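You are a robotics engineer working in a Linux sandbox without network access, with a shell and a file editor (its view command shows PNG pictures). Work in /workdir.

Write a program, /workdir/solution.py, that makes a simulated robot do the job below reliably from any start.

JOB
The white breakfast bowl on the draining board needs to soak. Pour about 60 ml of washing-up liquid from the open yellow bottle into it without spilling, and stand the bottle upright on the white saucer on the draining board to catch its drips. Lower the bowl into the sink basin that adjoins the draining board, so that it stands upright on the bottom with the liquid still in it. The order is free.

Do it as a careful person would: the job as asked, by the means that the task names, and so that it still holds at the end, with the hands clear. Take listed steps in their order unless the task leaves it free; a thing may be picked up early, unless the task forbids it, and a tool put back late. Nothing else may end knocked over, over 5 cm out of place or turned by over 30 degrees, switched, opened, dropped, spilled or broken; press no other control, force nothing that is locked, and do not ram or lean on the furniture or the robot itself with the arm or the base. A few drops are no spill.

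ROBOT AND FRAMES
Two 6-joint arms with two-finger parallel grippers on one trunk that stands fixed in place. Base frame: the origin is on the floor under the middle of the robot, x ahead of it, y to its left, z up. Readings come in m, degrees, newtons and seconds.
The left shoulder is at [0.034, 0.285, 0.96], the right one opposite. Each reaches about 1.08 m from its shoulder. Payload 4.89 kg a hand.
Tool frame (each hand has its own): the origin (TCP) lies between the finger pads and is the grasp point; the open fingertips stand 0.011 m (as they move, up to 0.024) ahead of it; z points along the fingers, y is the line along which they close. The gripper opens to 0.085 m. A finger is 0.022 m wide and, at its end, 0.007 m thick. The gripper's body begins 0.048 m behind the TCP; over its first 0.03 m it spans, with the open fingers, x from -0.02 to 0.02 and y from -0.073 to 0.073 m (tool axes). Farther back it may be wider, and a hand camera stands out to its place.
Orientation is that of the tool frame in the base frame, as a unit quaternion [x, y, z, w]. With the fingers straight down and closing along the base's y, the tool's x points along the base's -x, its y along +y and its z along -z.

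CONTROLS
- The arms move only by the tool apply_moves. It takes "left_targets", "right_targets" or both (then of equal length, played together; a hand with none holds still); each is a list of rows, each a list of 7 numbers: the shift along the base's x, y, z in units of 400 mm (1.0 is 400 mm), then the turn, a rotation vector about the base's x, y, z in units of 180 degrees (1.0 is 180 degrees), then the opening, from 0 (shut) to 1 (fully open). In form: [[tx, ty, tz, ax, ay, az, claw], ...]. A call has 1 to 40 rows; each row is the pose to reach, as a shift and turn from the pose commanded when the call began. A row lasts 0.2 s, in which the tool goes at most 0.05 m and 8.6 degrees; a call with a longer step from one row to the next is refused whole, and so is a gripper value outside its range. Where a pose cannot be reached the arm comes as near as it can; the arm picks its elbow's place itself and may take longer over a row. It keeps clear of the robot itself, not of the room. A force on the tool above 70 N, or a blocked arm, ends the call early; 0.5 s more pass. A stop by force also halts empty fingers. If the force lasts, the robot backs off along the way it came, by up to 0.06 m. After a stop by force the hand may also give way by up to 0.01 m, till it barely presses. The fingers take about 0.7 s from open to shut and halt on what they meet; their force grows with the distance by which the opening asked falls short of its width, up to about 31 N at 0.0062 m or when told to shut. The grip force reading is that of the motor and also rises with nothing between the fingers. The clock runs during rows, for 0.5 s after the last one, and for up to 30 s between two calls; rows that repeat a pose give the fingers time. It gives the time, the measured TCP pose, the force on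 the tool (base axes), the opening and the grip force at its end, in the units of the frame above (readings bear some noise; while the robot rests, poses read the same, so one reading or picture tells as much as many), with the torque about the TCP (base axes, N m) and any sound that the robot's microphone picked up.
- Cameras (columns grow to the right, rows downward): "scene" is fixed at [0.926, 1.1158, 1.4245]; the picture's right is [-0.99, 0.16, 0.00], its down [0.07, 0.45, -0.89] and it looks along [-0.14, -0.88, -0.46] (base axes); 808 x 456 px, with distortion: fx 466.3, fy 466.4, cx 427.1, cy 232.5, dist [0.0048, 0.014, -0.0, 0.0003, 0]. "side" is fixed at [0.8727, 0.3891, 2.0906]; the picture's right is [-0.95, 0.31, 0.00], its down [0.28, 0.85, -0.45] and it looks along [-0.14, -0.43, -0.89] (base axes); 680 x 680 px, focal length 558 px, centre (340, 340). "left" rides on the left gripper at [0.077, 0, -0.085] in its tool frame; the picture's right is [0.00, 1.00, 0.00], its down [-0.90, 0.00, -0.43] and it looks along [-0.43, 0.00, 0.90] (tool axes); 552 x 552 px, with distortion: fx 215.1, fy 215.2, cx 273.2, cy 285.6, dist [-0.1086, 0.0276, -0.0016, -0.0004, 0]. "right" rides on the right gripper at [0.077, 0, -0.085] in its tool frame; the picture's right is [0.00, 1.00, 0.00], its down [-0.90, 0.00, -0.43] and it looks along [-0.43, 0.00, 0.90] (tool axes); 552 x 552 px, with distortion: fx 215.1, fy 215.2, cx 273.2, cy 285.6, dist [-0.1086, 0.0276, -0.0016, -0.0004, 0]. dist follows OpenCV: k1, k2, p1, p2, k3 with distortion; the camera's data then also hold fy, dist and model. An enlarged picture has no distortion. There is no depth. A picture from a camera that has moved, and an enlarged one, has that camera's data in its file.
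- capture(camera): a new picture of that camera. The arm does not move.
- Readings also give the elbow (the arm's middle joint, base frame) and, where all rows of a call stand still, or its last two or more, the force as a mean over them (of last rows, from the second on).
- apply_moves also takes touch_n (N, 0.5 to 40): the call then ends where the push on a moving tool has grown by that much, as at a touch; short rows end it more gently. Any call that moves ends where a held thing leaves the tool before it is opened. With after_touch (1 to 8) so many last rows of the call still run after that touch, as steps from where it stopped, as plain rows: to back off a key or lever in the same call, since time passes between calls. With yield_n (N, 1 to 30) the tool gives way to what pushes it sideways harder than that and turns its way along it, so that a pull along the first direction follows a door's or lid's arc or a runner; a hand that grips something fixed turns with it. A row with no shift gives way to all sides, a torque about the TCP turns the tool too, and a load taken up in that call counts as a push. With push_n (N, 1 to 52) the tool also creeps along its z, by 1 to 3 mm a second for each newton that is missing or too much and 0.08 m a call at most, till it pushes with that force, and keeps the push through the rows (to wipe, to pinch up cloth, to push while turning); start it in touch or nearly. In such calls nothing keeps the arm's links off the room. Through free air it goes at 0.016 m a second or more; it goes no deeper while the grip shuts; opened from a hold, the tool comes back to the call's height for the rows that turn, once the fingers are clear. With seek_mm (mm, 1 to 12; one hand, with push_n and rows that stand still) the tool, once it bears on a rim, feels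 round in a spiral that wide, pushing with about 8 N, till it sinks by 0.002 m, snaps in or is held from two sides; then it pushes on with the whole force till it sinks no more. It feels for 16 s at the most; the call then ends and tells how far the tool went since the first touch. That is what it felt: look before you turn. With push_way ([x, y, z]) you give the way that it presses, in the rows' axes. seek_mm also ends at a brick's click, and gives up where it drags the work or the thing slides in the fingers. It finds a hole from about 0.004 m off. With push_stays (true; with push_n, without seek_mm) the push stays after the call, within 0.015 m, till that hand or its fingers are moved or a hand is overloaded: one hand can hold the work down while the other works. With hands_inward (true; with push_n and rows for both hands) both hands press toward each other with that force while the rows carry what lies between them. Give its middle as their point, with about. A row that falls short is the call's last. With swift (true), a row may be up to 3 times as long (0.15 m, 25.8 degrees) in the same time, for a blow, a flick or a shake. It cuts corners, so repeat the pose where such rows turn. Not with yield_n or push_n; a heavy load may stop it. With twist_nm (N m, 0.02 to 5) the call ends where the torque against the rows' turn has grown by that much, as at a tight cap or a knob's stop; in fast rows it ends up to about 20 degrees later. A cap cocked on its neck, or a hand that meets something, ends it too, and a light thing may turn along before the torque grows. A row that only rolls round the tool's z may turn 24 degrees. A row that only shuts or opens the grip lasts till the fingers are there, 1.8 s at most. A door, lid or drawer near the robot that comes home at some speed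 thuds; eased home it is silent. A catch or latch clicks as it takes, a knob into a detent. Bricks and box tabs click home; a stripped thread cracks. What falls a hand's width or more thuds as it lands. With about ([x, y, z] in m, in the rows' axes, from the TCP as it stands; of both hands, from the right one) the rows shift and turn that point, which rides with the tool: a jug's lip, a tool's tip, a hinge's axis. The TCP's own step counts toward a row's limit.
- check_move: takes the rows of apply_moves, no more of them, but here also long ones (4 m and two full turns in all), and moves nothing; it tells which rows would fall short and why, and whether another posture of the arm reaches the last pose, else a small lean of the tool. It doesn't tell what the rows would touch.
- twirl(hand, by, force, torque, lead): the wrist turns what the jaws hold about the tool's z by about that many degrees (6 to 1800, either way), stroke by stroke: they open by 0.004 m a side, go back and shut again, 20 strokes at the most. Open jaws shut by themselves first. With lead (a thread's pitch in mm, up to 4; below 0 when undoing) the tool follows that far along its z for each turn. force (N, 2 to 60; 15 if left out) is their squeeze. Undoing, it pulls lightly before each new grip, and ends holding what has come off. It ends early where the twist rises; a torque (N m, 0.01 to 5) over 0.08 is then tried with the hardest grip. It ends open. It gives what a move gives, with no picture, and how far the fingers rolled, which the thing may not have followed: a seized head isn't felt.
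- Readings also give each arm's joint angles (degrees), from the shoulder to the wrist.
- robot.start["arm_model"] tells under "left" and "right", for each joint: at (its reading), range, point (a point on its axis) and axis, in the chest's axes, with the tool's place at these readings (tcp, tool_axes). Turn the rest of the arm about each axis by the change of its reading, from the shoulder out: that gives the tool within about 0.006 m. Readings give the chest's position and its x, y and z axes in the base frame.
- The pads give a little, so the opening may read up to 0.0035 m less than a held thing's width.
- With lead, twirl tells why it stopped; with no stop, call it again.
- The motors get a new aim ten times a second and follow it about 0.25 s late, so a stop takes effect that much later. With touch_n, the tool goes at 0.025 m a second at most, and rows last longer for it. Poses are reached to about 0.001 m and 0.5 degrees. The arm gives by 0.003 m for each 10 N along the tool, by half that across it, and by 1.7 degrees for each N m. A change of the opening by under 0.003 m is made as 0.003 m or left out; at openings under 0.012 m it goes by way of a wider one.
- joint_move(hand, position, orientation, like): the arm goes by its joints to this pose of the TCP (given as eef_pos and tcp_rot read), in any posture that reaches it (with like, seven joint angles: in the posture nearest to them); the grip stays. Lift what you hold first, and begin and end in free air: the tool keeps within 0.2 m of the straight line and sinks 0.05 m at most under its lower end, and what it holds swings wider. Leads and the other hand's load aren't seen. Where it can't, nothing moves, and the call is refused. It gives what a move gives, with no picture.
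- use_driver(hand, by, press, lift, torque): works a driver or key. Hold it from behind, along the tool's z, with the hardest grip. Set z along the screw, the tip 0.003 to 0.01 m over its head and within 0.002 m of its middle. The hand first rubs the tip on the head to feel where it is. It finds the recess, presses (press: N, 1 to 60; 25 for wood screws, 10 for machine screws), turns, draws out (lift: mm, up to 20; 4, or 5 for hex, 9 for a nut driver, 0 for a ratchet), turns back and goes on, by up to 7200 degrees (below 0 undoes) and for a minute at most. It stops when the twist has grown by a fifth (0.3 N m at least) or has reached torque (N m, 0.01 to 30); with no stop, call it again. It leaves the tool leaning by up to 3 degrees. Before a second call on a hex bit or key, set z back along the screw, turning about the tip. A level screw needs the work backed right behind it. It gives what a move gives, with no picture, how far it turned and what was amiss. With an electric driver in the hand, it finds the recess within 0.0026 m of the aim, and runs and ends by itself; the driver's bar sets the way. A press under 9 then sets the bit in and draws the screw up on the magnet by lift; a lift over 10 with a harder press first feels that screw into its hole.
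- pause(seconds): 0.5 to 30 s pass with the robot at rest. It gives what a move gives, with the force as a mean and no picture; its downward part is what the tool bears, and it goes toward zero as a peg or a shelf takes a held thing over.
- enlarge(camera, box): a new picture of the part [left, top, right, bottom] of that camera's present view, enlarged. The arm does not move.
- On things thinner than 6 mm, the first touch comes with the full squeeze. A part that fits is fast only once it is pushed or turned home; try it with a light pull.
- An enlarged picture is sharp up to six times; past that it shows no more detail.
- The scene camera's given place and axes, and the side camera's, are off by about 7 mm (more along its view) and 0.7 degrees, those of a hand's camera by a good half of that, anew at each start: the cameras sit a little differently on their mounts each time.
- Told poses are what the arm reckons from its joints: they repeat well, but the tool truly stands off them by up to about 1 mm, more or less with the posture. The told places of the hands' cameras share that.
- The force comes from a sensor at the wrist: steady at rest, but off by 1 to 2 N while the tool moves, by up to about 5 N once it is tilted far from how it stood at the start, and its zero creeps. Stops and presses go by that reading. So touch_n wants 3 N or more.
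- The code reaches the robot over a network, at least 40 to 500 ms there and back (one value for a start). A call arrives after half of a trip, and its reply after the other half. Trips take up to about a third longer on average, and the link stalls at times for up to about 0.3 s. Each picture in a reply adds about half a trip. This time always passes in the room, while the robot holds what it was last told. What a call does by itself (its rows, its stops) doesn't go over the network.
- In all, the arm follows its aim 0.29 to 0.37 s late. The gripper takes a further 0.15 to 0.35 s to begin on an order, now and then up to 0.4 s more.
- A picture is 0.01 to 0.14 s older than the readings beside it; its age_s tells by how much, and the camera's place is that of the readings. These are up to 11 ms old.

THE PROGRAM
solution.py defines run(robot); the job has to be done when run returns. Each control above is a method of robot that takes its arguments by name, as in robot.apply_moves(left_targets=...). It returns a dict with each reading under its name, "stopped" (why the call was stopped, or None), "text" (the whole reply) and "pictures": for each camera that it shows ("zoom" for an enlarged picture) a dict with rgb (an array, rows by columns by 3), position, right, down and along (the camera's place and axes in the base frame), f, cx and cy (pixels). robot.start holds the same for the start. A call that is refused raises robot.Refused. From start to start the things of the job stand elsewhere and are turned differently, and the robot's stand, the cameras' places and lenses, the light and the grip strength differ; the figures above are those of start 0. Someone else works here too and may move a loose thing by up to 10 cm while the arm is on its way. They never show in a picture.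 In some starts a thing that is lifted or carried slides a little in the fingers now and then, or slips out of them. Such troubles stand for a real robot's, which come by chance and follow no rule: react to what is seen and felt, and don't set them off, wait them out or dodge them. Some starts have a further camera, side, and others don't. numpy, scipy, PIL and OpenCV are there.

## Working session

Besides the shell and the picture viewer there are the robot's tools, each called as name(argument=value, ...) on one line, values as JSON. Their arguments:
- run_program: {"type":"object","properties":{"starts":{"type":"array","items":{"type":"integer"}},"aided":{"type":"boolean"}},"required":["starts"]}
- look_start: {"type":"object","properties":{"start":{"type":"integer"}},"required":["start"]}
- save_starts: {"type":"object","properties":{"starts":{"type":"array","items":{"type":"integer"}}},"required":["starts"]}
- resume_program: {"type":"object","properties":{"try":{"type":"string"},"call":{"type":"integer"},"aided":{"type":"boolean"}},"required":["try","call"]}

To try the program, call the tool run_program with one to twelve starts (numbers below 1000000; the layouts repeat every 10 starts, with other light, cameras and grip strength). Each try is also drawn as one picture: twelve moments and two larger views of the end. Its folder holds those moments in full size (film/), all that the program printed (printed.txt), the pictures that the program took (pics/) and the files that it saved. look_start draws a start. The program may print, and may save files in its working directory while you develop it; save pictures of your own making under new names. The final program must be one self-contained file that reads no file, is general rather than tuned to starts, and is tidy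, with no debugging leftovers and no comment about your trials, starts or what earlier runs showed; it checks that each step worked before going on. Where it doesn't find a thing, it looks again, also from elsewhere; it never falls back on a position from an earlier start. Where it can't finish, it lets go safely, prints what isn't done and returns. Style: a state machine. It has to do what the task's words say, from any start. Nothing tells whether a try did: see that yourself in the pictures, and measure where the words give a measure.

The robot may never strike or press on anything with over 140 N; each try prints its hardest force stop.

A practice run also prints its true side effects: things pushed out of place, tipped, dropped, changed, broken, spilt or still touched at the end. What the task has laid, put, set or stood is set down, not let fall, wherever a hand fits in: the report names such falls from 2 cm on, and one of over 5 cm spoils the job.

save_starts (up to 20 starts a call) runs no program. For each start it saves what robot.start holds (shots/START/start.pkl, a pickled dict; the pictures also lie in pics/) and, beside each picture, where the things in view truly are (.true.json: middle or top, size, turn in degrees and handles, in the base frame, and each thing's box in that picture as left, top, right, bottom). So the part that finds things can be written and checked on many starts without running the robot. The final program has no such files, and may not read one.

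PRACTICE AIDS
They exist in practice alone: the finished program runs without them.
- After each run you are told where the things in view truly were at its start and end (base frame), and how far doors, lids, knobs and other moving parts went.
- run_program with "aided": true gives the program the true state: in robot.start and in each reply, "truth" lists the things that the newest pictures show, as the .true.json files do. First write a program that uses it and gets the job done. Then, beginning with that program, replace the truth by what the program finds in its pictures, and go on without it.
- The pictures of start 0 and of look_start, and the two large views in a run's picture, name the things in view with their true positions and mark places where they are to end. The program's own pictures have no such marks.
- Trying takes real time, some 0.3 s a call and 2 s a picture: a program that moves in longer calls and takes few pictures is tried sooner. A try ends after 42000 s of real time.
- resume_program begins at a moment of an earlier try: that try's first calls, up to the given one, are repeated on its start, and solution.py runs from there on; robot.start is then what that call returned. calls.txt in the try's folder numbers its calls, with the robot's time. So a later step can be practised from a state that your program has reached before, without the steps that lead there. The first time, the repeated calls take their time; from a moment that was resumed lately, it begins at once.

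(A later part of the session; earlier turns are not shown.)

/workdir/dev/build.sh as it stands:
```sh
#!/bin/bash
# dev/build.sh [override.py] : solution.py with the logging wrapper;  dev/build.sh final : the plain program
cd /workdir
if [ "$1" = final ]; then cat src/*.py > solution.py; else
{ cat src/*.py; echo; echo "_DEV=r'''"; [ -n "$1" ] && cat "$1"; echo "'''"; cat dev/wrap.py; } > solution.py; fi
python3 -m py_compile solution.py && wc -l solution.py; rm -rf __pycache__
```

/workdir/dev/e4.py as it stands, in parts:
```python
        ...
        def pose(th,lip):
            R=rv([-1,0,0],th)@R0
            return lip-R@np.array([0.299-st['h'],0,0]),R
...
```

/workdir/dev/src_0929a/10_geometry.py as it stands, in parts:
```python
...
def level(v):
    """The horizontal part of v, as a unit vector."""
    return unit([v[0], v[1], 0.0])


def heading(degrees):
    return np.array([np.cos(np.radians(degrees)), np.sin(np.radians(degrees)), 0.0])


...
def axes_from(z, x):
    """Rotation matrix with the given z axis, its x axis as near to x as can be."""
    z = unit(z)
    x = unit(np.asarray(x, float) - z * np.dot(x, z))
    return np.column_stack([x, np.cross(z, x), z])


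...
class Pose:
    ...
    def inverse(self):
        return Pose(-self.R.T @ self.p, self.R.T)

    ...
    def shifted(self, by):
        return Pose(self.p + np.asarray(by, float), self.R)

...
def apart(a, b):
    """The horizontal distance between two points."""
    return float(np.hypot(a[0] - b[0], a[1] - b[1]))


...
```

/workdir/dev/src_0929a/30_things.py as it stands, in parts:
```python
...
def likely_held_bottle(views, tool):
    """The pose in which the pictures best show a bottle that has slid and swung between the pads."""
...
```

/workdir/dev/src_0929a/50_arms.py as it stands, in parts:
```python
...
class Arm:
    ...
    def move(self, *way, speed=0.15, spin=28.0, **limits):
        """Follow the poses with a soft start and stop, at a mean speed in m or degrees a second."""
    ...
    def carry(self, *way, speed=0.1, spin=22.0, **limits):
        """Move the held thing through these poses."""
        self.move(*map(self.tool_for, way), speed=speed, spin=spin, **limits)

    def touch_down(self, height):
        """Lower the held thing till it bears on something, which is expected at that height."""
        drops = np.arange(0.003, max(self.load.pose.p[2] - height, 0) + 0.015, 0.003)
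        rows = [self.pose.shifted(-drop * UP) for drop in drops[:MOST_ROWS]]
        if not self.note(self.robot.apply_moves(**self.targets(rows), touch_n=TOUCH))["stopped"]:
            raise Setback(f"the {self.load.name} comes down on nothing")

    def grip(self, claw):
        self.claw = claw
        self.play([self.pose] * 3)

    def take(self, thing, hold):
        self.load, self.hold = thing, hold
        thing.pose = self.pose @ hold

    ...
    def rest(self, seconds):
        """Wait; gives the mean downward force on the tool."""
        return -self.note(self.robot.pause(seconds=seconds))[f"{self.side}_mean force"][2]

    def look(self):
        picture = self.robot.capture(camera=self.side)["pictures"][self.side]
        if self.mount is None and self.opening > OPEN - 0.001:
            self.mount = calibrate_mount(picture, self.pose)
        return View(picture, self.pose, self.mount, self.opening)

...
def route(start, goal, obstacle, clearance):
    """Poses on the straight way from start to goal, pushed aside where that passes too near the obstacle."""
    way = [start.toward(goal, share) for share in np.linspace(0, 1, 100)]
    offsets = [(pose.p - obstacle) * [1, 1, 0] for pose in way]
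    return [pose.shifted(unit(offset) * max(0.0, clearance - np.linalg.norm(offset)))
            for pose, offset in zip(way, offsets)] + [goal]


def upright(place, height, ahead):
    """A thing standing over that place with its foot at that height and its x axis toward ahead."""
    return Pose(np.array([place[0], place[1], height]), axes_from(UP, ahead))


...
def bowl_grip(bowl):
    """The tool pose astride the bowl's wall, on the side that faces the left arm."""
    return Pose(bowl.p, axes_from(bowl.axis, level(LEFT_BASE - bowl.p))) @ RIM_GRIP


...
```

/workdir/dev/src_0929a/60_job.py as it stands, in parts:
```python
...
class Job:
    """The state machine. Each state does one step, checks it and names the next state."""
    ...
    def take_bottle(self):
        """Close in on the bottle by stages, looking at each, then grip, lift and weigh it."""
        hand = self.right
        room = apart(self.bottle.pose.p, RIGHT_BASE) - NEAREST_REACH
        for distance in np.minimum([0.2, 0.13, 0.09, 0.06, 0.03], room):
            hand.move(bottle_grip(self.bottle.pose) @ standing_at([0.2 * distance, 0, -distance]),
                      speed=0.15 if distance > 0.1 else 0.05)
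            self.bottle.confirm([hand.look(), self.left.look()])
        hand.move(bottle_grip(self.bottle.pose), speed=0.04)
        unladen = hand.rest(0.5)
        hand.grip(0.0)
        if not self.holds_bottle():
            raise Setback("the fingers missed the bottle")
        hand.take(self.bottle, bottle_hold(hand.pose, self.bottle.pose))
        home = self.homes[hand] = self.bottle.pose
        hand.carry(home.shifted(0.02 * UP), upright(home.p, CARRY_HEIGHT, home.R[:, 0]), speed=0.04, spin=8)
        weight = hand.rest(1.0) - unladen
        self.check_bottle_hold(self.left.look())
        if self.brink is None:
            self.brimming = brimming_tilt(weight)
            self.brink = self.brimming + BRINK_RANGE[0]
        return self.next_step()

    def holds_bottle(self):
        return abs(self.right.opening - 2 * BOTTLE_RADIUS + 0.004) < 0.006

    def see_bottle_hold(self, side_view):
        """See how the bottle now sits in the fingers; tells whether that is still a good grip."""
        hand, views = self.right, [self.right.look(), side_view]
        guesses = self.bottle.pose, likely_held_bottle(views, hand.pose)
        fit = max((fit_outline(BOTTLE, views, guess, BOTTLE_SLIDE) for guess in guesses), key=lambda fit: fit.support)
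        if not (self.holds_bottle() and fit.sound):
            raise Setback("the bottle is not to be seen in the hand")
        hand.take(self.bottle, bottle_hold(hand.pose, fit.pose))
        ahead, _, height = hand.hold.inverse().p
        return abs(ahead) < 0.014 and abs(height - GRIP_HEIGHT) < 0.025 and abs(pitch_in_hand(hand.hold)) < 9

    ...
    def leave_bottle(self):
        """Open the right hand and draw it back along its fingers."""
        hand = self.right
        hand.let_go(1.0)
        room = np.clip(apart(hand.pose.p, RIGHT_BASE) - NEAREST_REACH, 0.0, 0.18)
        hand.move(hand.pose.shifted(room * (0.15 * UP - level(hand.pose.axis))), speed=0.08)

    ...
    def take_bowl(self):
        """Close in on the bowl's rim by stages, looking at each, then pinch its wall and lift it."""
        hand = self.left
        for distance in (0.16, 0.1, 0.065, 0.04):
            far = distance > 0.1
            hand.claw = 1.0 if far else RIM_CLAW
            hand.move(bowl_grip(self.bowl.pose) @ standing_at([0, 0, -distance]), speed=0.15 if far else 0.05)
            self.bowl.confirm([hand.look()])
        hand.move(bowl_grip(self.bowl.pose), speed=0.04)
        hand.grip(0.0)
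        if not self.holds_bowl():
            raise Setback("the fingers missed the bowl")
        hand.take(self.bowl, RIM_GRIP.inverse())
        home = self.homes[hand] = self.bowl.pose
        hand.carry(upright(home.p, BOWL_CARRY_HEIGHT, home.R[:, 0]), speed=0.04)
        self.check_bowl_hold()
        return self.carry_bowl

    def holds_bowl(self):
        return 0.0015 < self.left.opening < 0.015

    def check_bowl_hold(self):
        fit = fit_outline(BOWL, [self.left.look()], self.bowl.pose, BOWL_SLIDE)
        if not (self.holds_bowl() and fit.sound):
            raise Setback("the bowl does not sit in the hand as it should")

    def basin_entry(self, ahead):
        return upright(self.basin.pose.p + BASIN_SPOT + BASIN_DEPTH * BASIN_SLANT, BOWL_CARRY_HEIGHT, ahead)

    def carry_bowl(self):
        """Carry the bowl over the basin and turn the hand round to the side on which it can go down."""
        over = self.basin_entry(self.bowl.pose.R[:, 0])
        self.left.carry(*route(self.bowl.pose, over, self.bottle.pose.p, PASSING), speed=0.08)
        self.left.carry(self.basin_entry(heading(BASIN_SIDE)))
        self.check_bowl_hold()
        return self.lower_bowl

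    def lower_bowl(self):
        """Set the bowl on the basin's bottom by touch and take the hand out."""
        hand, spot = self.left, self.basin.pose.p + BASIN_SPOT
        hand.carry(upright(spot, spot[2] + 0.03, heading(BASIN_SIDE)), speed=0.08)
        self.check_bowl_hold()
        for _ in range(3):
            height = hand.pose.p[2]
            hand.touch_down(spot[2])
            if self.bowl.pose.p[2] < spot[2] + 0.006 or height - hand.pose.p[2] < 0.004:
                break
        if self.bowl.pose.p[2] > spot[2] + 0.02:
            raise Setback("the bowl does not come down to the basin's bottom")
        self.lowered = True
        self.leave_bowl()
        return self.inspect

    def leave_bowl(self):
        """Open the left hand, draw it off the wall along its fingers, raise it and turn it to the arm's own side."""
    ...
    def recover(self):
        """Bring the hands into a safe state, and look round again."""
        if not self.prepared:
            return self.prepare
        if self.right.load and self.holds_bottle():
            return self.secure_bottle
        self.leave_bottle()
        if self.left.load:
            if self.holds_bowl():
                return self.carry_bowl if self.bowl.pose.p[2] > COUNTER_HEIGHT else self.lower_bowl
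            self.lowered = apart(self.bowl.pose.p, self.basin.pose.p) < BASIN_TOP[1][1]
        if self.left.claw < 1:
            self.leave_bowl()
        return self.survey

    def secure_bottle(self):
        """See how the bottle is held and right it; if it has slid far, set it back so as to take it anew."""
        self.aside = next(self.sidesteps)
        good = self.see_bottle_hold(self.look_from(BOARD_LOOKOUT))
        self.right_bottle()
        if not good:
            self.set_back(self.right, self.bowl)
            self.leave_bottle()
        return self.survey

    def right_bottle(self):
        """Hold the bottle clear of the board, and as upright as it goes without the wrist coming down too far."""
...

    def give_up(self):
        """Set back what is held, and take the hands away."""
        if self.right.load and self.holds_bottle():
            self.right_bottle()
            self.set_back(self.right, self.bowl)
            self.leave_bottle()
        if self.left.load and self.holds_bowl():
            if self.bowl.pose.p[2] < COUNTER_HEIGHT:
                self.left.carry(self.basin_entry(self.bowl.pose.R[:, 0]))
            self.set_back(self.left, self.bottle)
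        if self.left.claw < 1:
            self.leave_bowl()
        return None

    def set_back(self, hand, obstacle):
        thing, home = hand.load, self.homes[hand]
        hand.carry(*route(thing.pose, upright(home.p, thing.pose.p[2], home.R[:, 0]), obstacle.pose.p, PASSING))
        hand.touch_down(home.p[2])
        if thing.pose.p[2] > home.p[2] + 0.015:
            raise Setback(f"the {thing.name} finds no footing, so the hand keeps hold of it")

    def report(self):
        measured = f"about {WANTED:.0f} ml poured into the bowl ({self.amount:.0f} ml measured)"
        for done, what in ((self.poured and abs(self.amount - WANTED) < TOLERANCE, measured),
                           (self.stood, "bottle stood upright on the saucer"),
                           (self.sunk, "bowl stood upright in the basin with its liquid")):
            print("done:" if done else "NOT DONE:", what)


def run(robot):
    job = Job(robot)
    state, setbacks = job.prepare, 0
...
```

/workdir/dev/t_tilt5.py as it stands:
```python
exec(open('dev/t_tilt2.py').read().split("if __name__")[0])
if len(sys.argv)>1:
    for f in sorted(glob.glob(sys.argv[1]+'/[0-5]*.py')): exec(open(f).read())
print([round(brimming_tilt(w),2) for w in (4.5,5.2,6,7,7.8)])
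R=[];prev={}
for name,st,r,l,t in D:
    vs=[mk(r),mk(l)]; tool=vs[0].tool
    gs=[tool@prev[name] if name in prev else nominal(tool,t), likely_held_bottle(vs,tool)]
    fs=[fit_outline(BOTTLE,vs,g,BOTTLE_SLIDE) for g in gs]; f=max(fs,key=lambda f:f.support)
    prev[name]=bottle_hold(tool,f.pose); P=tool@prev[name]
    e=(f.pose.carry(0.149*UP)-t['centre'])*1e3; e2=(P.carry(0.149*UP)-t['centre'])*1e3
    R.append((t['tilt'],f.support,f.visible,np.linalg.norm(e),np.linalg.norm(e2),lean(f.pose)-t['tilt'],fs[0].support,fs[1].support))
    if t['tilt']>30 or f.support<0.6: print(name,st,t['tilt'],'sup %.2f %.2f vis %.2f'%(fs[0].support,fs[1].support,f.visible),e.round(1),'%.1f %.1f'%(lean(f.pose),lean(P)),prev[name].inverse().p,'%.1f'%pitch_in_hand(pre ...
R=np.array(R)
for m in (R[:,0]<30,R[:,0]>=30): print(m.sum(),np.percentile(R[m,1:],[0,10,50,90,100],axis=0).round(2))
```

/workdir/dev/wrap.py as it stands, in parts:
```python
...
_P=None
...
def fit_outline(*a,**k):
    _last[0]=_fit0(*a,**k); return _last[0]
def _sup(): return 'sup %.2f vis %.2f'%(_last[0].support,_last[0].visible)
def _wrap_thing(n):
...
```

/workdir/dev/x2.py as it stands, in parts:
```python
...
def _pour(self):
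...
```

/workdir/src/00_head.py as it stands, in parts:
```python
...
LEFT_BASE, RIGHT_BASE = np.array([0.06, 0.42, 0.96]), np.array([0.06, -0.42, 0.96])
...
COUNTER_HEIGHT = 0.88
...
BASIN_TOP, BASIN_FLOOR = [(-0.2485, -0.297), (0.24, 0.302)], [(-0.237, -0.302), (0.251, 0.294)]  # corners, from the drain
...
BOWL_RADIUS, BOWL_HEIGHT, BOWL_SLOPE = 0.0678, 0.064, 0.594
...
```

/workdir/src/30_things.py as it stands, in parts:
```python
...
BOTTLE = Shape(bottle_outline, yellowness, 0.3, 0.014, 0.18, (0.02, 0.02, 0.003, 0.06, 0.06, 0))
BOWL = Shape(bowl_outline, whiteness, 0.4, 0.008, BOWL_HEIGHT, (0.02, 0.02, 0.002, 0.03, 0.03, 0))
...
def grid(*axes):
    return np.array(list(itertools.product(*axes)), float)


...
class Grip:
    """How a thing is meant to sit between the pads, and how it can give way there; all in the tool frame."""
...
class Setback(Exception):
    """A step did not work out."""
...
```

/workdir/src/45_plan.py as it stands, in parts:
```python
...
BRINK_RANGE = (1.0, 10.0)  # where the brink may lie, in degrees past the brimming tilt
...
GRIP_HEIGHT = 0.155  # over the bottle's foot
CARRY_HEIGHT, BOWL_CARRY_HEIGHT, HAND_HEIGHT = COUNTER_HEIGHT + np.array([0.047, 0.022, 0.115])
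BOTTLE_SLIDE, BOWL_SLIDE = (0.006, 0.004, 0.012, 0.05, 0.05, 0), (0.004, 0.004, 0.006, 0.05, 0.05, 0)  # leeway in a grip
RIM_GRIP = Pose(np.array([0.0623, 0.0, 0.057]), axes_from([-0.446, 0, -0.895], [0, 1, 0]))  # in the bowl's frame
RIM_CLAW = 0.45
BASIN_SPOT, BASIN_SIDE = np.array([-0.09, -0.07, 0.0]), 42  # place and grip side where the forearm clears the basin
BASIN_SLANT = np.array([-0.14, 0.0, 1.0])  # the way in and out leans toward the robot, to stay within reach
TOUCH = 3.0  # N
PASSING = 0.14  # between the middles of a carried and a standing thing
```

```bash
cd /workdir; python3 - <<'E'
p='src/45_plan.py'; s=open(p).read()
a=s.index('BOTTLE_SLIDE, BOWL_SLIDE'); b=s.index('RIM_CLAW')
s=s[:a]+'''BODY_GRIP = Grip(hold=Pose(np.array([-GRIP_HEIGHT, 0.0, 0.0]), axes_from([1, 0, 0], [0, 0, 1])),
                 slides=grid(np.arange(-0.09, 0.04, 0.005), [0], [-0.008, 0, 0.008]),
                 swings=grid([0], range(-36, 37, 2), [0]),
                 leeway=(0.012, 0.004, 0.006, 0, 0.05, 0.05))
RIM_GRIP = Grip(hold=Pose(np.array([0.0596, 0.0, 0.0516]), axes_from([-0.446, 0, -0.895], [0, 1, 0])).inverse(),
                slides=grid([-0.004, 0, 0.004], [0], np.arange(-0.004, 0.035, 0.002)),
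                swings=grid(range(-12, 13, 3), range(-20, 21, 4), [0]),
                leeway=(0.004, 0.001, 0.006, 0.05, 0.05, 0.02))
'''+s[b:]
s=s.replace("RIM_CLAW = 0.45\n","RIM_CLAW, RIM_SLIDE = 0.45, 0.03  # the opening round the bowl's wall; how far that may slide and still be held\nLEAST_WEIGHT = 1.2  # N, of a bowl that hangs in the hand\n")
open(p,'w').write(s)
p='src/50_arms.py'; s=open(p).read()
s=s.replace("level(LEFT_BASE - bowl.p))) @ RIM_GRIP","level(LEFT_BASE - bowl.p))) @ RIM_GRIP.hold.inverse()")
open(p,'w').write(s)
p='src/60_job.py'; s=open(p).read()
s=s.replace('''        hand, views = self.right, [self.right.look(), side_view]
        guesses = self.bottle.pose, likely_held_bottle(views, hand.pose)
        fit = max((fit_outline(BOTTLE, views, guess, BOTTLE_SLIDE) for guess in guesses), key=lambda fit: fit.support)
''','''        hand = self.right
        fit = fit_in_hand(BOTTLE, BODY_GRIP, [hand.look(), side_view], hand.pose, self.bottle.pose)
''')
s=s.replace('''then pinch its wall and lift it."""''','''then pinch its wall, lift and weigh it."""''')
s=s.replace('''        hand.move(bowl_grip(self.bowl.pose), speed=0.04)
        hand.grip(0.0)
''','''        hand.move(bowl_grip(self.bowl.pose), speed=0.04)
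        unladen = hand.rest(0.5)
        hand.grip(0.0)
''')
s=s.replace("hand.take(self.bowl, RIM_GRIP.inverse())","hand.take(self.bowl, RIM_GRIP.hold)")
s=s.replace('''speed=0.04)
        self.check_bowl_hold()
        return self.carry_bowl
''','''speed=0.04)
        if hand.rest(1.0) - unladen < LEAST_WEIGHT:
            raise Setback("the bowl has not come up with the hand")
        self.check_bowl_hold()
        return self.carry_bowl
''')
s=s.replace("fit = fit_outline(BOWL, [self.left.look()], self.bowl.pose, BOWL_SLIDE)","fit = fit_in_hand(BOWL, RIM_GRIP, [self.left.look()], self.left.pose, self.bowl.pose)")
s=s.replace("self.left.carry(*route(self.bowl.pose, over, self.bottle.pose.p, PASSING), speed=0.08)","self.left.carry(*route(self.bowl.pose, over, self.bottle.pose.p, PASSING), speed=0.05, touch_n=TOUCH)")
s=s.replace("hand.carry(upright(spot, spot[2] + 0.03, heading(BASIN_SIDE)), speed=0.08)","hand.carry(upright(spot, spot[2] + RIM_SLIDE + 0.005, heading(BASIN_SIDE)), speed=0.08)")
s=s.replace("if self.bowl.pose.p[2] > spot[2] + 0.02:","if self.bowl.pose.p[2] > spot[2] + RIM_SLIDE:")
s=s.replace('''            if self.holds_bowl():
                return self.carry_bowl if self.bowl.pose.p[2] > COUNTER_HEIGHT else self.lower_bowl
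            self.lowered = apart(self.bowl.pose.p, self.basin.pose.p) < BASIN_TOP[1][1]
''','''            self.lowered = not self.holds_bowl() and self.over_basin()
            if self.holds_bowl():
                if self.over_basin():
                    return self.carry_bowl if self.bowl.pose.p[2] > COUNTER_HEIGHT else self.lower_bowl
                self.set_bowl_back()
''')
s=s.replace('''    def basin_entry(self, ahead):''','''    def over_basin(self):
        return self.bowl.pose.p[1] > self.basin.pose.p[1] + BASIN_TOP[0][1] + BOWL_RADIUS

    def basin_entry(self, ahead):''')
s=s.replace('''        if not good:
            self.set_back(self.right, self.bowl)
            self.leave_bottle()
''','''        if not good:
            self.set_bottle_back()
''')
a=s.index('    def give_up(self):'); b=s.index('    def report(self):')
s=s[:a]+'''    def give_up(self):
        """Set back what is held, and take the hands away."""
        if self.right.load and self.holds_bottle():
            self.right_bottle()
            self.set_bottle_back()
        if self.left.load and self.holds_bowl():
            self.set_bowl_back()
        if self.left.claw < 1:
            self.leave_bowl()
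        return None

    def set_bottle_back(self):
        self.set_back(self.right, self.bowl, 0.015)
        self.leave_bottle()

    def set_bowl_back(self):
        bowl = self.bowl
        if bowl.pose.p[2] < COUNTER_HEIGHT:
            self.left.carry(self.basin_entry(bowl.pose.R[:, 0]))
        self.left.carry(upright(bowl.pose.p, COUNTER_HEIGHT + RIM_SLIDE + 0.01, bowl.pose.R[:, 0]), speed=0.04)
        self.set_back(self.left, self.bottle, RIM_SLIDE)

    def set_back(self, hand, obstacle, slack):
        """Carry the held thing back to where it was taken from, and lower it till it stands."""
        thing, home = hand.load, self.homes[hand]
        hand.carry(*route(thing.pose, upright(home.p, thing.pose.p[2], home.R[:, 0]), obstacle.pose.p, PASSING))
        hand.touch_down(home.p[2])
        if thing.pose.p[2] > home.p[2] + slack:
            raise Setback(f"the {thing.name} finds no footing, so the hand keeps hold of it")

'''+s[b:]
open(p,'w').write(s)
p='dev/wrap.py'; s=open(p).read()
s=s.replace('''def _sup():''','''_fih0=fit_in_hand
def fit_in_hand(*a,**k):
    _last[0]=_fih0(*a,**k); return _last[0]
def _sup():''')
open(p,'w').write(s)
E
sed -i 's/fs=\[fit_outline.*$/f=fit_in_hand(BOTTLE,BODY_GRIP,vs,tool,gs[0]); fs=[f,f]/; s/, likely_held_bottle(vs,tool)\]/]/; s/if t\[.tilt.\]>30 or f.support<0.6/if f.support<0.66/' dev/t_tilt5.py; python3 dev/t_tilt5.py; grep -n "reach\b\|reach=" src/*.py | head
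```

```text
[87.32, 86.08, 84.64, 82.8, 81.2]
013_start43 aim_bottle 0 sup 0.63 0.63 vis 1.00 [-0.5 -0.5  0.8] 0.7 0.7 [-0.0088  0.      0.1541] 1.9
014_start50 aim_bottle 24 sup 0.65 0.65 vis 1.00 [1.5 1.3 0.5] 24.6 24.6 [0.0019 0.     0.2056] -20.9
014_start50 aim_bottle 24 sup 0.64 0.64 vis 1.00 [2.5 1.1 1.5] 24.8 24.8 [0.0018 0.     0.2054] -21.1
014_start50 aim_bottle 24 sup 0.65 0.65 vis 1.00 [1.4 0.7 0.4] 24.7 24.7 [0.002  0.     0.2055] -20.9
014_start50 aim_bottle 24 sup 0.65 0.65 vis 1.00 [2.2 1.4 0.8] 24.9 24.9 [0.0015 0.     0.2051] -21.5
014_start54 aim_bottle 1 sup 0.65 0.65 vis 1.00 [-2.3  1.3 -0.4] 0.7 0.2 [-0.0057  0.      0.1899] 2.3
015_start64 take_bottle 1 sup 0.65 0.65 vis 1.00 [2.1 0.6 0.5] 1.8 1.8 [-0.0105  0.      0.1564] 0.3
146 [[ 0.63  0.75  0.19  0.23 -1.48  0.63  0.63]
 [ 0.7   0.89  1.04  0.97 -0.64  0.7   0.7 ]
 [ 0.83  1.    1.91  1.77  0.17  0.83  0.83]
 [ 0.96  1.    3.43  3.32  0.96  0.96  0.96]
 [ 1.    1.    5.45  5.45  3.36  1.    1.  ]]
34 [[ 0.67  0.51  1.03  1.   -0.69  0.67  0.67]
 [ 0.71  0.58  1.33  1.31 -0.44  0.71  0.71]
 [ 0.8   0.67  2.17  2.12 -0.05  0.8   0.8 ]
 [ 0.84  0.74  3.51  3.47  0.38  0.84  0.84]
 [ 0.86  1.    7.35  6.88  2.06  0.86  0.86]]
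src/20_views.py:100:def trace_edges(view, feature, points, outward, reach, least):
src/20_views.py:109:    half = max(2.5, reach / view.pixel_size(points.mean(0)))
src/40_liquid.py:31:    """The tilt (degrees) at which the liquid would reach the lip, were all the bottle's weight (N) liquid."""
src/45_plan.py:41:BASIN_SLANT = np.array([-0.14, 0.0, 1.0])  # the way in and out leans toward the robot, to stay within reach
src/50_arms.py:27:        return "every row is in reach" in self.robot.check_move(**self.targets([pose]))["text"]
src/50_arms.py:143:    rise, reach = axes[2, 2], axes[1, 2]
src/50_arms.py:145:    over_foot = BOTTLE_HEIGHT * rise + BOTTLE_RADIUS * reach
src/50_arms.py:147:    mouth = np.array([rim[0], rim[1] - 0.012 - (BOTTLE_HEIGHT - GRIP_HEIGHT) * (1 - reach), height])
src/60_job.py:150:        """The bottle's pose on the saucer; leaning a little and short of the middle where the reach ends."""
src/60_job.py:158:        raise Setback("the saucer is out of reach")
```

```bash
cd /workdir; cat > dev/dry2.py <<'E'
import os as _os
DIP_DEPTH=2.0; BRINK_RANGE=(-7.0,10.0); _pour=Job.pour; _once=[0]
def _var():
    return int(round(_P.truth['saucer']['centre'][0]*1000))
def _mode():
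    x=_var()
    return {983:'A',942:'B',997:'C',989:'D',960:'B',1064:'A'}.get(x) or {983:'A',942:'B',997:'C',989:'D',960:'B',1064:'A'}.get(x-1) or 'A'
def _dry(self):
    print('mode',_mode())
    if _mode()=='D':
        globals()['BRINK_RANGE']=(-7.0,-6.0); return _pour(self)
    globals()['WANTED']=0
    return self.end_pouring
_dry.__name__='pour'
Job.pour=_dry
_cbh2=Job.check_bowl_hold
def _chk(self):
    _cbh2(self)
    if _once[0]: return
    if _mode()=='A' and _P.state=='take_bowl': _once[0]=1; raise Setback('test A')
    if _mode()=='B' and _P.state=='take_bowl':
        _once[0]=1; self.left.carry(self.bowl.pose.shifted([0,0.07,0])); raise Setback('test B')
    if _mode()=='C' and _P.state=='lower_bowl': _once[0]=1; globals()['MOST_SETBACKS']=0; raise Setback('test C')
Job.check_bowl_hold=_chk
E
dev/build.sh dev/dry2.py
```

```text
1218 solution.py
```

run_program(starts=[80,82,83,84,85,88,75,54], aided=true)

```text
start 80: the program ran to its end; ended at 216 s after 121 calls; force stops 0; side effects: none; picture: runs/017_start80/film.png
truly, at the start (base frame, m): washing-up liquid bottle middle [0.928, -0.38, 1.03], turned 13.0 degrees; breakfast bowl middle [0.697, -0.044, 0.913], turned -72.0 degrees; saucer middle [0.983, -0.074, 0.888], turned -105.0 degrees; right sink bowl top [0.885, 0.365, 0.56], turned -90.0 degrees
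truly, at the end (base frame, m): washing-up liquid bottle middle [0.984, -0.072, 1.037], turned 32.0 degrees; breakfast bowl middle [0.794, 0.295, 0.592], turned -180.0 degrees; saucer middle [0.983, -0.074, 0.888], turned -105.0 degrees; right sink bowl top [0.885, 0.365, 0.56], turned -90.0 degrees
take_bowl: test A
real 534 t 215.6 amount 0.0

start 82: the program ran to its end; ended at 269 s after 123 calls; force stops 0; side effects: none; picture: runs/017_start82/film.png
truly, at the start (base frame, m): washing-up liquid bottle middle [0.791, -0.27, 1.029], turned -5.0 degrees; breakfast bowl middle [0.726, -0.137, 0.914], turned 4.0 degrees; saucer middle [0.942, -0.116, 0.888], turned -172.0 degrees; right sink bowl top [0.885, 0.365, 0.56], turned -90.0 degrees
truly, at the end (base frame, m): washing-up liquid bottle middle [0.946, -0.115, 1.037], turned 3.0 degrees; breakfast bowl middle [0.797, 0.291, 0.592], turned -90.0 degrees; saucer middle [0.942, -0.116, 0.888], turned -172.0 degrees; right sink bowl top [0.885, 0.365, 0.56], turned -90.0 degrees
take_bowl: test B
real 636 t 267.7 amount 0.0

start 83: the program ran to its end; ended at 185 s after 89 calls; force stops 0; side effects: none; picture: runs/017_start83/film.png
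truly, at the start (base frame, m): washing-up liquid bottle middle [0.911, -0.429, 1.031], turned 170.0 degrees; breakfast bowl middle [0.724, -0.108, 0.914], turned -58.0 degrees; saucer middle [0.997, -0.202, 0.89], turned 82.0 degrees; right sink bowl top [0.885, 0.315, 0.56], turned -90.0 degrees
truly, at the end (base frame, m): washing-up liquid bottle middle [0.992, -0.202, 1.038], turned 178.0 degrees; breakfast bowl middle [0.724, -0.107, 0.914], turned -58.0 degrees; saucer middle [0.997, -0.202, 0.89], turned 82.0 degrees; right sink bowl top [0.885, 0.315, 0.56], turned -90.0 degrees
truly, parts that move: sink tap spout turns from -75 (shut) to 75 (open) degrees: -24 at the start, -24 to -24 on the way, -24 at the end
lower_bowl: test C
NOT DONE: bowl stood upright in the basin with its liquid
real 501 t 185.0 amount 0.0

start 84: the program ran to its end; ended at 77 s after 51 calls; force stops 0; side effects: none; picture: runs/017_start84/film.png
truly, at the start (base frame, m): washing-up liquid bottle middle [0.784, -0.221, 1.029], turned 53.0 degrees; breakfast bowl middle [0.787, -0.012, 0.912], turned -143.0 degrees; saucer middle [0.989, -0.165, 0.889], turned 53.0 degrees; right sink bowl top [0.885, 0.365, 0.56], turned -90.0 degrees
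truly, at the end (base frame, m): washing-up liquid bottle middle [0.783, -0.218, 1.029], turned 55.0 degrees; breakfast bowl middle [0.787, -0.012, 0.912], turned -143.0 degrees; saucer middle [0.989, -0.165, 0.889], turned 53.0 degrees; right sink bowl top [0.885, 0.365, 0.56], turned -90.0 degrees; washing-up liquid bottle cap middle [1.0, -0.35, 0.893], turned -90.0 degrees
pour: too little is seen to come out of the bottle
NOT DONE: about 60 ml poured into the bowl (0 ml measured)
NOT DONE: bottle stood upright on the saucer
NOT DONE: bowl stood upright in the basin with its liquid
real 206 t 77.1 amount 0.0

start 85: the program ran to its end; ended at 288 s after 141 calls; force stops 0; side effects: none; picture: runs/017_start85/film.png
truly, at the start (base frame, m): washing-up liquid bottle middle [0.761, -0.262, 1.031], turned -53.0 degrees; breakfast bowl middle [0.683, -0.033, 0.912], turned -30.0 degrees; saucer middle [0.96, 0.036, 0.888], turned -125.0 degrees; right sink bowl top [0.885, 0.415, 0.56], turned -90.0 degrees
truly, at the end (base frame, m): washing-up liquid bottle middle [0.961, 0.036, 1.037], turned -44.0 degrees; breakfast bowl middle [0.795, 0.347, 0.592], turned -122.0 degrees; saucer middle [0.96, 0.036, 0.888], turned -125.0 degrees; right sink bowl top [0.885, 0.415, 0.56], turned -90.0 degrees
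take_bowl: the bowl is not where it was
take_bowl: test B
real 683 t 287.7 amount 0.0

start 88: the program ran to its end; ended at 233 s after 134 calls; force stops 0; side effects: none; picture: runs/017_start88/film.png
truly, at the start (base frame, m): washing-up liquid bottle middle [0.697, -0.326, 1.03], turned -161.0 degrees; breakfast bowl middle [0.761, -0.09, 0.914], turned 80.0 degrees; saucer middle [1.064, -0.105, 0.89], turned -50.0 degrees; right sink bowl top [0.885, 0.365, 0.56], turned -90.0 degrees
truly, at the end (base frame, m): washing-up liquid bottle middle [1.069, -0.1, 1.038], turned -147.0 degrees; breakfast bowl middle [0.8, 0.293, 0.592], turned -15.0 degrees; saucer middle [1.064, -0.105, 0.89], turned -50.0 degrees; right sink bowl top [0.885, 0.365, 0.56], turned -90.0 degrees
truly, parts that move: sink tap spout turns from -75 (shut) to 75 (open) degrees: -24 at the start, -24 to -24 on the way, -24 at the end
stand_bottle: stopped in row 16 (right hand): the force on the tool changed by as much as was asked; the comma
take_bowl: test A
real 586 t 232.6 amount 0.0

start 75: the program ran to its end; ended at 232 s after 135 calls; force stops 0; side effects: none; picture: runs/017_start75/film.png
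truly, at the start (base frame, m): washing-up liquid bottle middle [0.747, -0.262, 1.031], turned -53.0 degrees; breakfast bowl middle [0.683, -0.033, 0.912], turned -30.0 degrees; saucer middle [0.96, 0.036, 0.888], turned -125.0 degrees; right sink bowl top [0.885, 0.415, 0.56], turned -90.0 degrees
truly, at the end (base frame, m): washing-up liquid bottle middle [0.96, 0.038, 1.037], turned -44.0 degrees; breakfast bowl middle [0.798, 0.343, 0.592], turned -124.0 degrees; saucer middle [0.96, 0.036, 0.888], turned -125.0 degrees; right sink bowl top [0.885, 0.415, 0.56], turned -90.0 degrees
stand_bottle: stopped in row 32 (right hand): the force on the tool changed by as much as was asked; the comma
take_bowl: test B
real 587 t 232.3 amount 0.0

start 54: the program ran to its end; ended at 72 s after 51 calls; force stops 0; side effects: none; picture: runs/017_start54/film.png
truly, at the start (base frame, m): washing-up liquid bottle middle [0.784, -0.221, 1.029], turned 53.0 degrees; breakfast bowl middle [0.787, -0.012, 0.912], turned -143.0 degrees; saucer middle [0.989, -0.165, 0.889], turned 53.0 degrees; right sink bowl top [0.885, 0.365, 0.56], turned -90.0 degrees
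truly, at the end (base frame, m): washing-up liquid bottle middle [0.783, -0.22, 1.03], turned 58.0 degrees; breakfast bowl middle [0.787, -0.012, 0.912], turned -143.0 degrees; saucer middle [0.989, -0.165, 0.889], turned 53.0 degrees; right sink bowl top [0.885, 0.365, 0.56], turned -90.0 degrees; washing-up liquid bottle cap middle [1.0, -0.35, 0.893], turned -90.0 degrees
pour: too little is seen to come out of the bottle
NOT DONE: about 60 ml poured into the bowl (0 ml measured)
NOT DONE: bottle stood upright on the saucer
NOT DONE: bowl stood upright in the basin with its liquid
real 193 t 72.5 amount 0.0
```

```bash
cd /workdir; grep -h "bowl hold" runs/017*/dev.txt | cut -c1-130 | awk 'NR%2==0' | head -14; dev/build.sh
```

```text
    bowl hold nominal err [ 1.2 -3.  -2.4] tilt 0.1/1 fit err [ 3.4 -1.5 -4.2] tilt 0.9/1 sup 0.83 vis 0.49 open 0.0057
    bowl hold nominal err [-3.7  1.1  0.5] tilt 0.2/6 fit err [-3.8 -1.5 -3.9] tilt 5.3/6 sup 0.88 vis 0.48 open 0.0041
    bowl hold nominal err [1.4 1.4 2.1] tilt 0.1/1 fit err [10.5 -5.3 -8.9] tilt 2.5/1 sup 0.91 vis 0.56 open 0.0065
    bowl hold nominal err [ 0.9 -0.3  2.6] tilt 0.1/1 fit err [-6.8 -6.4 -7.5] tilt 2.3/1 sup 0.97 vis 0.52 open 0.0065
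    bowl hold nominal err [ 0.1 -4.2 -0.7] tilt 0.4/2 fit err [ 7.5 -5.3 -7.2] tilt 2.4/2 sup 0.86 vis 0.50 open 0.0051
    bowl hold nominal err [-3.5  0.4 -0.6] tilt 0.1/1 fit err [-3.1 -2.4 -3. ] tilt 0.4/1 sup 0.89 vis 0.50 open 0.0051
    bowl hold nominal err [-1.8 -1.8 -0.8] tilt 0.1/2 fit err [-2.6 -4.1 -4.9] tilt 1.0/2 sup 0.81 vis 0.50 open 0.0032
    bowl hold nominal err [-0.3 -4.8 -0.7] tilt 0.2/1 fit err [ 3.9 -1.7 -3.1] tilt 0.8/1 sup 0.86 vis 0.49 open 0.0036
    bowl hold nominal err [-1.9 -1.1 -0.5] tilt 0.2/1 fit err [-2.3 -3.5 -3.2] tilt 1.4/1 sup 0.83 vis 0.49 open 0.0032
    bowl hold nominal err [-0.3 -2.8 -0.4] tilt 0.3/1 fit err [ 7.2 -3.7 -7.2] tilt 2.6/1 sup 0.86 vis 0.50 open 0.0052
    bowl hold nominal err [-3.5  2.   0.7] tilt 0.3/2 fit err [-3.8 -3.2 -4.2] tilt 2.1/2 sup 0.82 vis 0.49 open 0.0041
1194 solution.py
```

run_program(starts=[90,91,92,93,94,95,96,97,98,99], aided=true)

```text
start 90: the program ran to its end; ended at 257 s after 132 calls; force stops 0; side effects: none; picture: runs/018_start90/film.png
truly, at the start (base frame, m): washing-up liquid bottle middle [0.928, -0.379, 1.03], turned 13.0 degrees; breakfast bowl middle [0.697, -0.044, 0.913], turned -72.0 degrees; saucer middle [0.983, -0.074, 0.888], turned -105.0 degrees; right sink bowl top [0.885, 0.365, 0.56], turned -90.0 degrees
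truly, at the end (base frame, m): washing-up liquid bottle middle [0.986, -0.074, 1.037], turned 31.0 degrees; breakfast bowl middle [0.796, 0.299, 0.592], turned -175.0 degrees; saucer middle [0.983, -0.074, 0.888], turned -105.0 degrees; right sink bowl top [0.885, 0.365, 0.56], turned -90.0 degrees
real 1480 t 256.9 amount 58.7

start 91: the program ran to its end; ended at 203 s after 123 calls; force stops 0; side effects: none; picture: runs/018_start91/film.png
truly, at the start (base frame, m): washing-up liquid bottle middle [0.701, -0.257, 1.03], turned 79.0 degrees; breakfast bowl middle [0.733, -0.097, 0.914], turned 25.0 degrees; saucer middle [0.999, -0.219, 0.89], turned 104.0 degrees; right sink bowl top [0.885, 0.365, 0.56], turned -90.0 degrees
truly, at the end (base frame, m): washing-up liquid bottle middle [0.995, -0.218, 1.038], turned 77.0 degrees; breakfast bowl middle [0.794, 0.297, 0.592], turned -79.0 degrees; saucer middle [0.999, -0.219, 0.89], turned 104.0 degrees; right sink bowl top [0.885, 0.365, 0.56], turned -90.0 degrees
real 1212 t 202.7 amount 61.6

start 92: the program ran to its end; ended at 232 s after 133 calls; force stops 0; side effects: none; picture: runs/018_start92/film.png
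truly, at the start (base frame, m): washing-up liquid bottle middle [0.791, -0.27, 1.029], turned -5.0 degrees; breakfast bowl middle [0.726, -0.137, 0.914], turned 4.0 degrees; saucer middle [0.942, -0.116, 0.888], turned -172.0 degrees; right sink bowl top [0.885, 0.365, 0.56], turned -90.0 degrees
truly, at the end (base frame, m): washing-up liquid bottle middle [0.945, -0.115, 1.037], turned 4.0 degrees; breakfast bowl middle [0.799, 0.298, 0.592], turned -90.0 degrees; saucer middle [0.942, -0.116, 0.888], turned -172.0 degrees; right sink bowl top [0.885, 0.365, 0.56], turned -90.0 degrees
real 1431 t 231.3 amount 57.6

start 93: the program ran to its end; ended at 220 s after 127 calls; force stops 0; side effects: none; picture: runs/018_start93/film.png
truly, at the start (base frame, m): washing-up liquid bottle middle [0.911, -0.429, 1.031], turned 170.0 degrees; breakfast bowl middle [0.724, -0.108, 0.914], turned -58.0 degrees; saucer middle [0.997, -0.202, 0.89], turned 82.0 degrees; right sink bowl top [0.885, 0.315, 0.56], turned -90.0 degrees
truly, at the end (base frame, m): washing-up liquid bottle middle [0.991, -0.201, 1.038], turned -177.0 degrees; breakfast bowl middle [0.797, 0.242, 0.592], turned -156.0 degrees; saucer middle [0.997, -0.202, 0.89], turned 82.0 degrees; right sink bowl top [0.885, 0.315, 0.56], turned -90.0 degrees
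truly, parts that move: sink tap spout turns from -75 (shut) to 75 (open) degrees: -24 at the start, -24 to -24 on the way, -24 at the end
real 1333 t 219.9 amount 58.1

start 94: the program ran to its end; ended at 225 s after 141 calls; force stops 0; side effects: none; picture: runs/018_start94/film.png
truly, at the start (base frame, m): washing-up liquid bottle middle [0.784, -0.221, 1.029], turned 53.0 degrees; breakfast bowl middle [0.787, -0.012, 0.912], turned -143.0 degrees; saucer middle [0.989, -0.165, 0.889], turned 53.0 degrees; right sink bowl top [0.885, 0.365, 0.56], turned -90.0 degrees
truly, at the end (base frame, m): washing-up liquid bottle middle [0.984, -0.162, 1.038], turned 53.0 degrees; breakfast bowl middle [0.794, 0.299, 0.592], turned 108.0 degrees; saucer middle [0.989, -0.165, 0.889], turned 53.0 degrees; right sink bowl top [0.885, 0.365, 0.56], turned -90.0 degrees
truly, parts that move: sink tap spout turns from -75 (shut) to 75 (open) degrees: -24 at the start, -24 to -24 on the way, -24 at the end
aim_bottle: the bowl is not where it was
real 1406 t 225.2 amount 61.4

start 95: the program ran to its end; ended at 221 s after 128 calls; force stops 0; side effects: none; picture: runs/018_start95/film.png
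truly, at the start (base frame, m): washing-up liquid bottle middle [0.761, -0.262, 1.031], turned -53.0 degrees; breakfast bowl middle [0.683, -0.033, 0.912], turned -30.0 degrees; saucer middle [0.96, 0.036, 0.888], turned -125.0 degrees; right sink bowl top [0.885, 0.415, 0.56], turned -90.0 degrees
truly, at the end (base frame, m): washing-up liquid bottle middle [0.961, 0.037, 1.037], turned -40.0 degrees; breakfast bowl middle [0.797, 0.345, 0.592], turned -132.0 degrees; saucer middle [0.96, 0.036, 0.888], turned -125.0 degrees; right sink bowl top [0.885, 0.415, 0.56], turned -90.0 degrees
real 1353 t 220.8 amount 61.0

start 96: the program ran to its end; ended at 263 s after 143 calls; force stops 0; side effects: none; picture: runs/018_start96/film.png
truly, at the start (base frame, m): washing-up liquid bottle middle [0.697, -0.335, 1.03], turned -38.0 degrees; breakfast bowl middle [0.739, -0.029, 0.914], turned 104.0 degrees; saucer middle [0.973, -0.075, 0.888], turned 63.0 degrees; right sink bowl top [0.885, 0.365, 0.56], turned -90.0 degrees
truly, at the end (base frame, m): washing-up liquid bottle middle [0.973, -0.073, 1.037], turned -24.0 degrees; breakfast bowl middle [0.794, 0.293, 0.592], turned -6.0 degrees; saucer middle [0.973, -0.075, 0.888], turned 63.0 degrees; right sink bowl top [0.885, 0.365, 0.56], turned -90.0 degrees
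truly, parts that move: sink tap spout turns from -75 (shut) to 75 (open) degrees: -24 at the start, -24 to -24 on the way, -24 at the end
aim_bottle: stopped in row 9 (right hand): the force on the tool changed by as much as was asked; the commande
real 1514 t 262.7 amount 60.5

start 97: the program ran to its end; ended at 284 s after 174 calls; force stops 0; side effects: none; picture: runs/018_start97/film.png
truly, at the start (base frame, m): washing-up liquid bottle middle [0.783, -0.403, 1.029], turned 96.0 degrees; breakfast bowl middle [0.774, -0.119, 0.913], turned -141.0 degrees; saucer middle [1.009, -0.137, 0.89], turned -34.0 degrees; right sink bowl top [0.885, 0.365, 0.56], turned -90.0 degrees
truly, at the end (base frame, m): washing-up liquid bottle middle [1.001, -0.134, 1.039], turned 121.0 degrees; breakfast bowl middle [0.798, 0.299, 0.592], turned 122.0 degrees; saucer middle [1.009, -0.137, 0.89], turned -34.0 degrees; right sink bowl top [0.885, 0.365, 0.56], turned -90.0 degrees
truly, parts that move: sink tap spout turns from -75 (shut) to 75 (open) degrees: -24 at the start, -24 to -24 on the way, -24 at the end
aim_bottle: the bottle has slid too far in the fingers
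real 1477 t 283.6 amount 58.0

start 98: the program ran to its end; ended at 240 s after 133 calls; force stops 0; side effects: none; picture: runs/018_start98/film.png
truly, at the start (base frame, m): washing-up liquid bottle middle [0.697, -0.326, 1.03], turned -161.0 degrees; breakfast bowl middle [0.761, -0.09, 0.914], turned 80.0 degrees; saucer middle [1.064, -0.105, 0.89], turned -50.0 degrees; right sink bowl top [0.885, 0.365, 0.56], turned -90.0 degrees
truly, at the end (base frame, m): washing-up liquid bottle middle [1.071, -0.103, 1.038], turned -147.0 degrees; breakfast bowl middle [0.798, 0.292, 0.592], turned -16.0 degrees; saucer middle [1.064, -0.105, 0.89], turned -50.0 degrees; right sink bowl top [0.885, 0.365, 0.56], turned -90.0 degrees
real 1450 t 239.5 amount 60.5

start 99: the program ran to its end; ended at 290 s after 162 calls; force stops 0; side effects: none; picture: runs/018_start99/film.png
truly, at the start (base frame, m): washing-up liquid bottle middle [0.76, -0.463, 1.031], turned -145.0 degrees; breakfast bowl middle [0.706, -0.264, 0.913], turned 115.0 degrees; saucer middle [0.954, -0.194, 0.888], turned 45.0 degrees; right sink bowl top [0.885, 0.315, 0.56], turned -90.0 degrees
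truly, at the end (base frame, m): washing-up liquid bottle middle [0.955, -0.192, 1.037], turned -127.0 degrees; breakfast bowl middle [0.793, 0.247, 0.592], turned 22.0 degrees; saucer middle [0.954, -0.194, 0.888], turned 45.0 degrees; right sink bowl top [0.885, 0.315, 0.56], turned -90.0 degrees
truly, parts that move: sink tap spout turns from -75 (shut) to 75 (open) degrees: -24 at the start, -24 to -24 on the way, -24 at the end
take_bowl: the bowl has not come up with the hand
real 1581 t 289.3 amount 58.6
```

```bash
cd /workdir; cp -r src dev/src_0929b; for d in runs/018_*; do echo -n "$d: "; grep -E "^== (pour|end_pouring)" $d/dev.txt | awk '{printf "%s/%s ", $10, $12}'; echo; done; grep -B8 -A22 "not come up" runs/018_start99/dev.txt | cut -c1-150
```

```text
runs/018_start90: 0.0/+1.00 0.0/+2.20 0.1/+3.39 2.1/+4.43 8.4/+5.13 21.3/+5.30 32.6/+5.60 56.2/+4.90 58.7/ 
runs/018_start91: 0.0/+1.00 0.6/+2.15 5.8/+2.94 16.2/+3.30 26.0/+3.72 37.1/+4.03 61.6/ 
runs/018_start92: 0.0/+1.00 0.0/+2.20 0.0/+3.40 0.5/+4.56 5.2/+5.39 17.5/+5.60 30.0/+5.80 52.9/+5.17 57.6/ 
runs/018_start93: 0.0/+1.00 0.0/+2.20 0.0/+3.40 4.4/+4.25 12.9/+4.77 24.3/+5.06 38.8/+5.10 58.1/ 
runs/018_start94: 0.0/+1.00 0.0/+2.20 1.2/+3.30 5.1/+4.19 15.0/+4.60 26.3/+4.89 42.7/+4.78 61.4/ 
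runs/018_start95: 0.0/+1.00 0.0/+2.20 0.1/+3.39 6.5/+4.08 13.0/+4.76 25.9/+4.93 37.6/+5.19 61.0/ 
runs/018_start96: 0.0/+1.00 0.0/+2.20 0.0/+3.40 0.5/+4.56 5.8/+5.33 13.6/+5.91 26.0/+6.12 42.3/+6.01 60.5/ 
runs/018_start97: 0.0/+1.00 0.0/+2.20 0.2/+3.38 8.4/+3.93 13.0/+4.76 25.2/+4.99 40.4/+4.97 58.0/ 
runs/018_start98: 0.0/+1.00 0.0/+2.20 0.3/+3.38 4.9/+4.20 15.3/+4.58 24.1/+5.08 39.6/+5.03 56.3/+4.64 60.5/ 
runs/018_start99: 0.0/+1.00 0.0/+2.20 0.5/+3.36 3.9/+4.29 13.3/+4.73 34.3/+4.26 45.2/+4.53 52.0/+4.70 58.6/ 
    confirm saucer err [-2.2  2.3  1.1] tilt 0.9/0 sup 0.78 vis 1.00
    hold err [-1.6  0.5  0.6] tilt 0.5/1 sup 0.98 vis 1.00 hold [-0.1562 -0.      0.002 ] [0.9993 0.     0.0375] open 0.0737
    confirm bottle err [-2.1  2.   0.4] tilt 0.1/0 sup 0.96 vis 1.00
== take_bowl call 102 t 155.7 real 1328 amount 58.6 
    confirm bowl err [-0.3  0.4  0.2] tilt 3.0/2 sup 1.00 vis 1.00
    confirm bowl err [ 0.3  0.4 -0.5] tilt 3.1/2 sup 1.00 vis 0.85
    confirm bowl err [ 0.4  0.3 -0.7] tilt 3.2/2 sup 0.85 vis 0.78
    confirm bowl err [ 0.3  0.2 -0.9] tilt 3.2/2 sup 0.80 vis 0.75
take_bowl: the bowl has not come up with the hand
== recover call 115 t 177.7 real 1368 amount 58.6 
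== survey call 124 t 195.5 real 1402 amount 58.6 
    find bottle err [-4.8  2.6  2.7] tilt 0.6/0 
    find bowl err [0.3 3.5 2.3] tilt 3.3/3 
== take_bowl call 130 t 207.3 real 1423 amount 58.6 
    confirm bowl err [-0.8  1.   0. ] tilt 3.2/3 sup 1.00 vis 1.00
    confirm bowl err [-0.3  0.8 -0.1] tilt 3.2/3 sup 0.99 vis 0.85
    confirm bowl err [-0.3  0.6 -0.6] tilt 3.3/3 sup 0.89 vis 0.78
    confirm bowl err [ 0.   0.6 -0.5] tilt 3.4/3 sup 0.78 vis 0.73
    bowl hold nominal err [ 1.8 -0.7  0.4] tilt 0.1/1 fit err [ 2.8 -2.  -2.6] tilt 1.0/1 sup 0.83 vis 0.50 open 0.003
== carry_bowl call 144 t 228.7 real 1463 amount 58.6 
    bowl hold nominal err [ 1.6 -0.3  7.1] tilt 0.1/1 fit err [-2.3 -2.4 -2.6] tilt 1.0/1 sup 0.81 vis 0.51 open 0.003
== lower_bowl call 148 t 258.3 real 1527 amount 58.6 
    bowl hold nominal err [ 1.2 -0.4  6.6] tilt 0.1/1 fit err [-2.6 -3.2 -2.3] tilt 0.5/1 sup 0.92 vis 0.50 open 0.003
== inspect call 156 t 282.7 real 1570 amount 58.6 
    find bowl err [ 0.9  1.2 -0.2] tilt 0.6/0 
    confirm bowl err [ 1.1  1.4 -0.3] tilt 1.2/0 sup 0.88 vis 1.00
    confirm bowl err [ 0.9  0.6 -1.9] tilt 1.1/0 sup 0.86 vis 1.00
    confirm bottle err [-5.   2.9  3.5] tilt 0.6/0 sup 0.95 vis 1.00
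done: about 60 ml poured into the bowl (59 ml measured)
done: bottle stood upright on the saucer
done: bowl stood upright in the basin with its liquid
```

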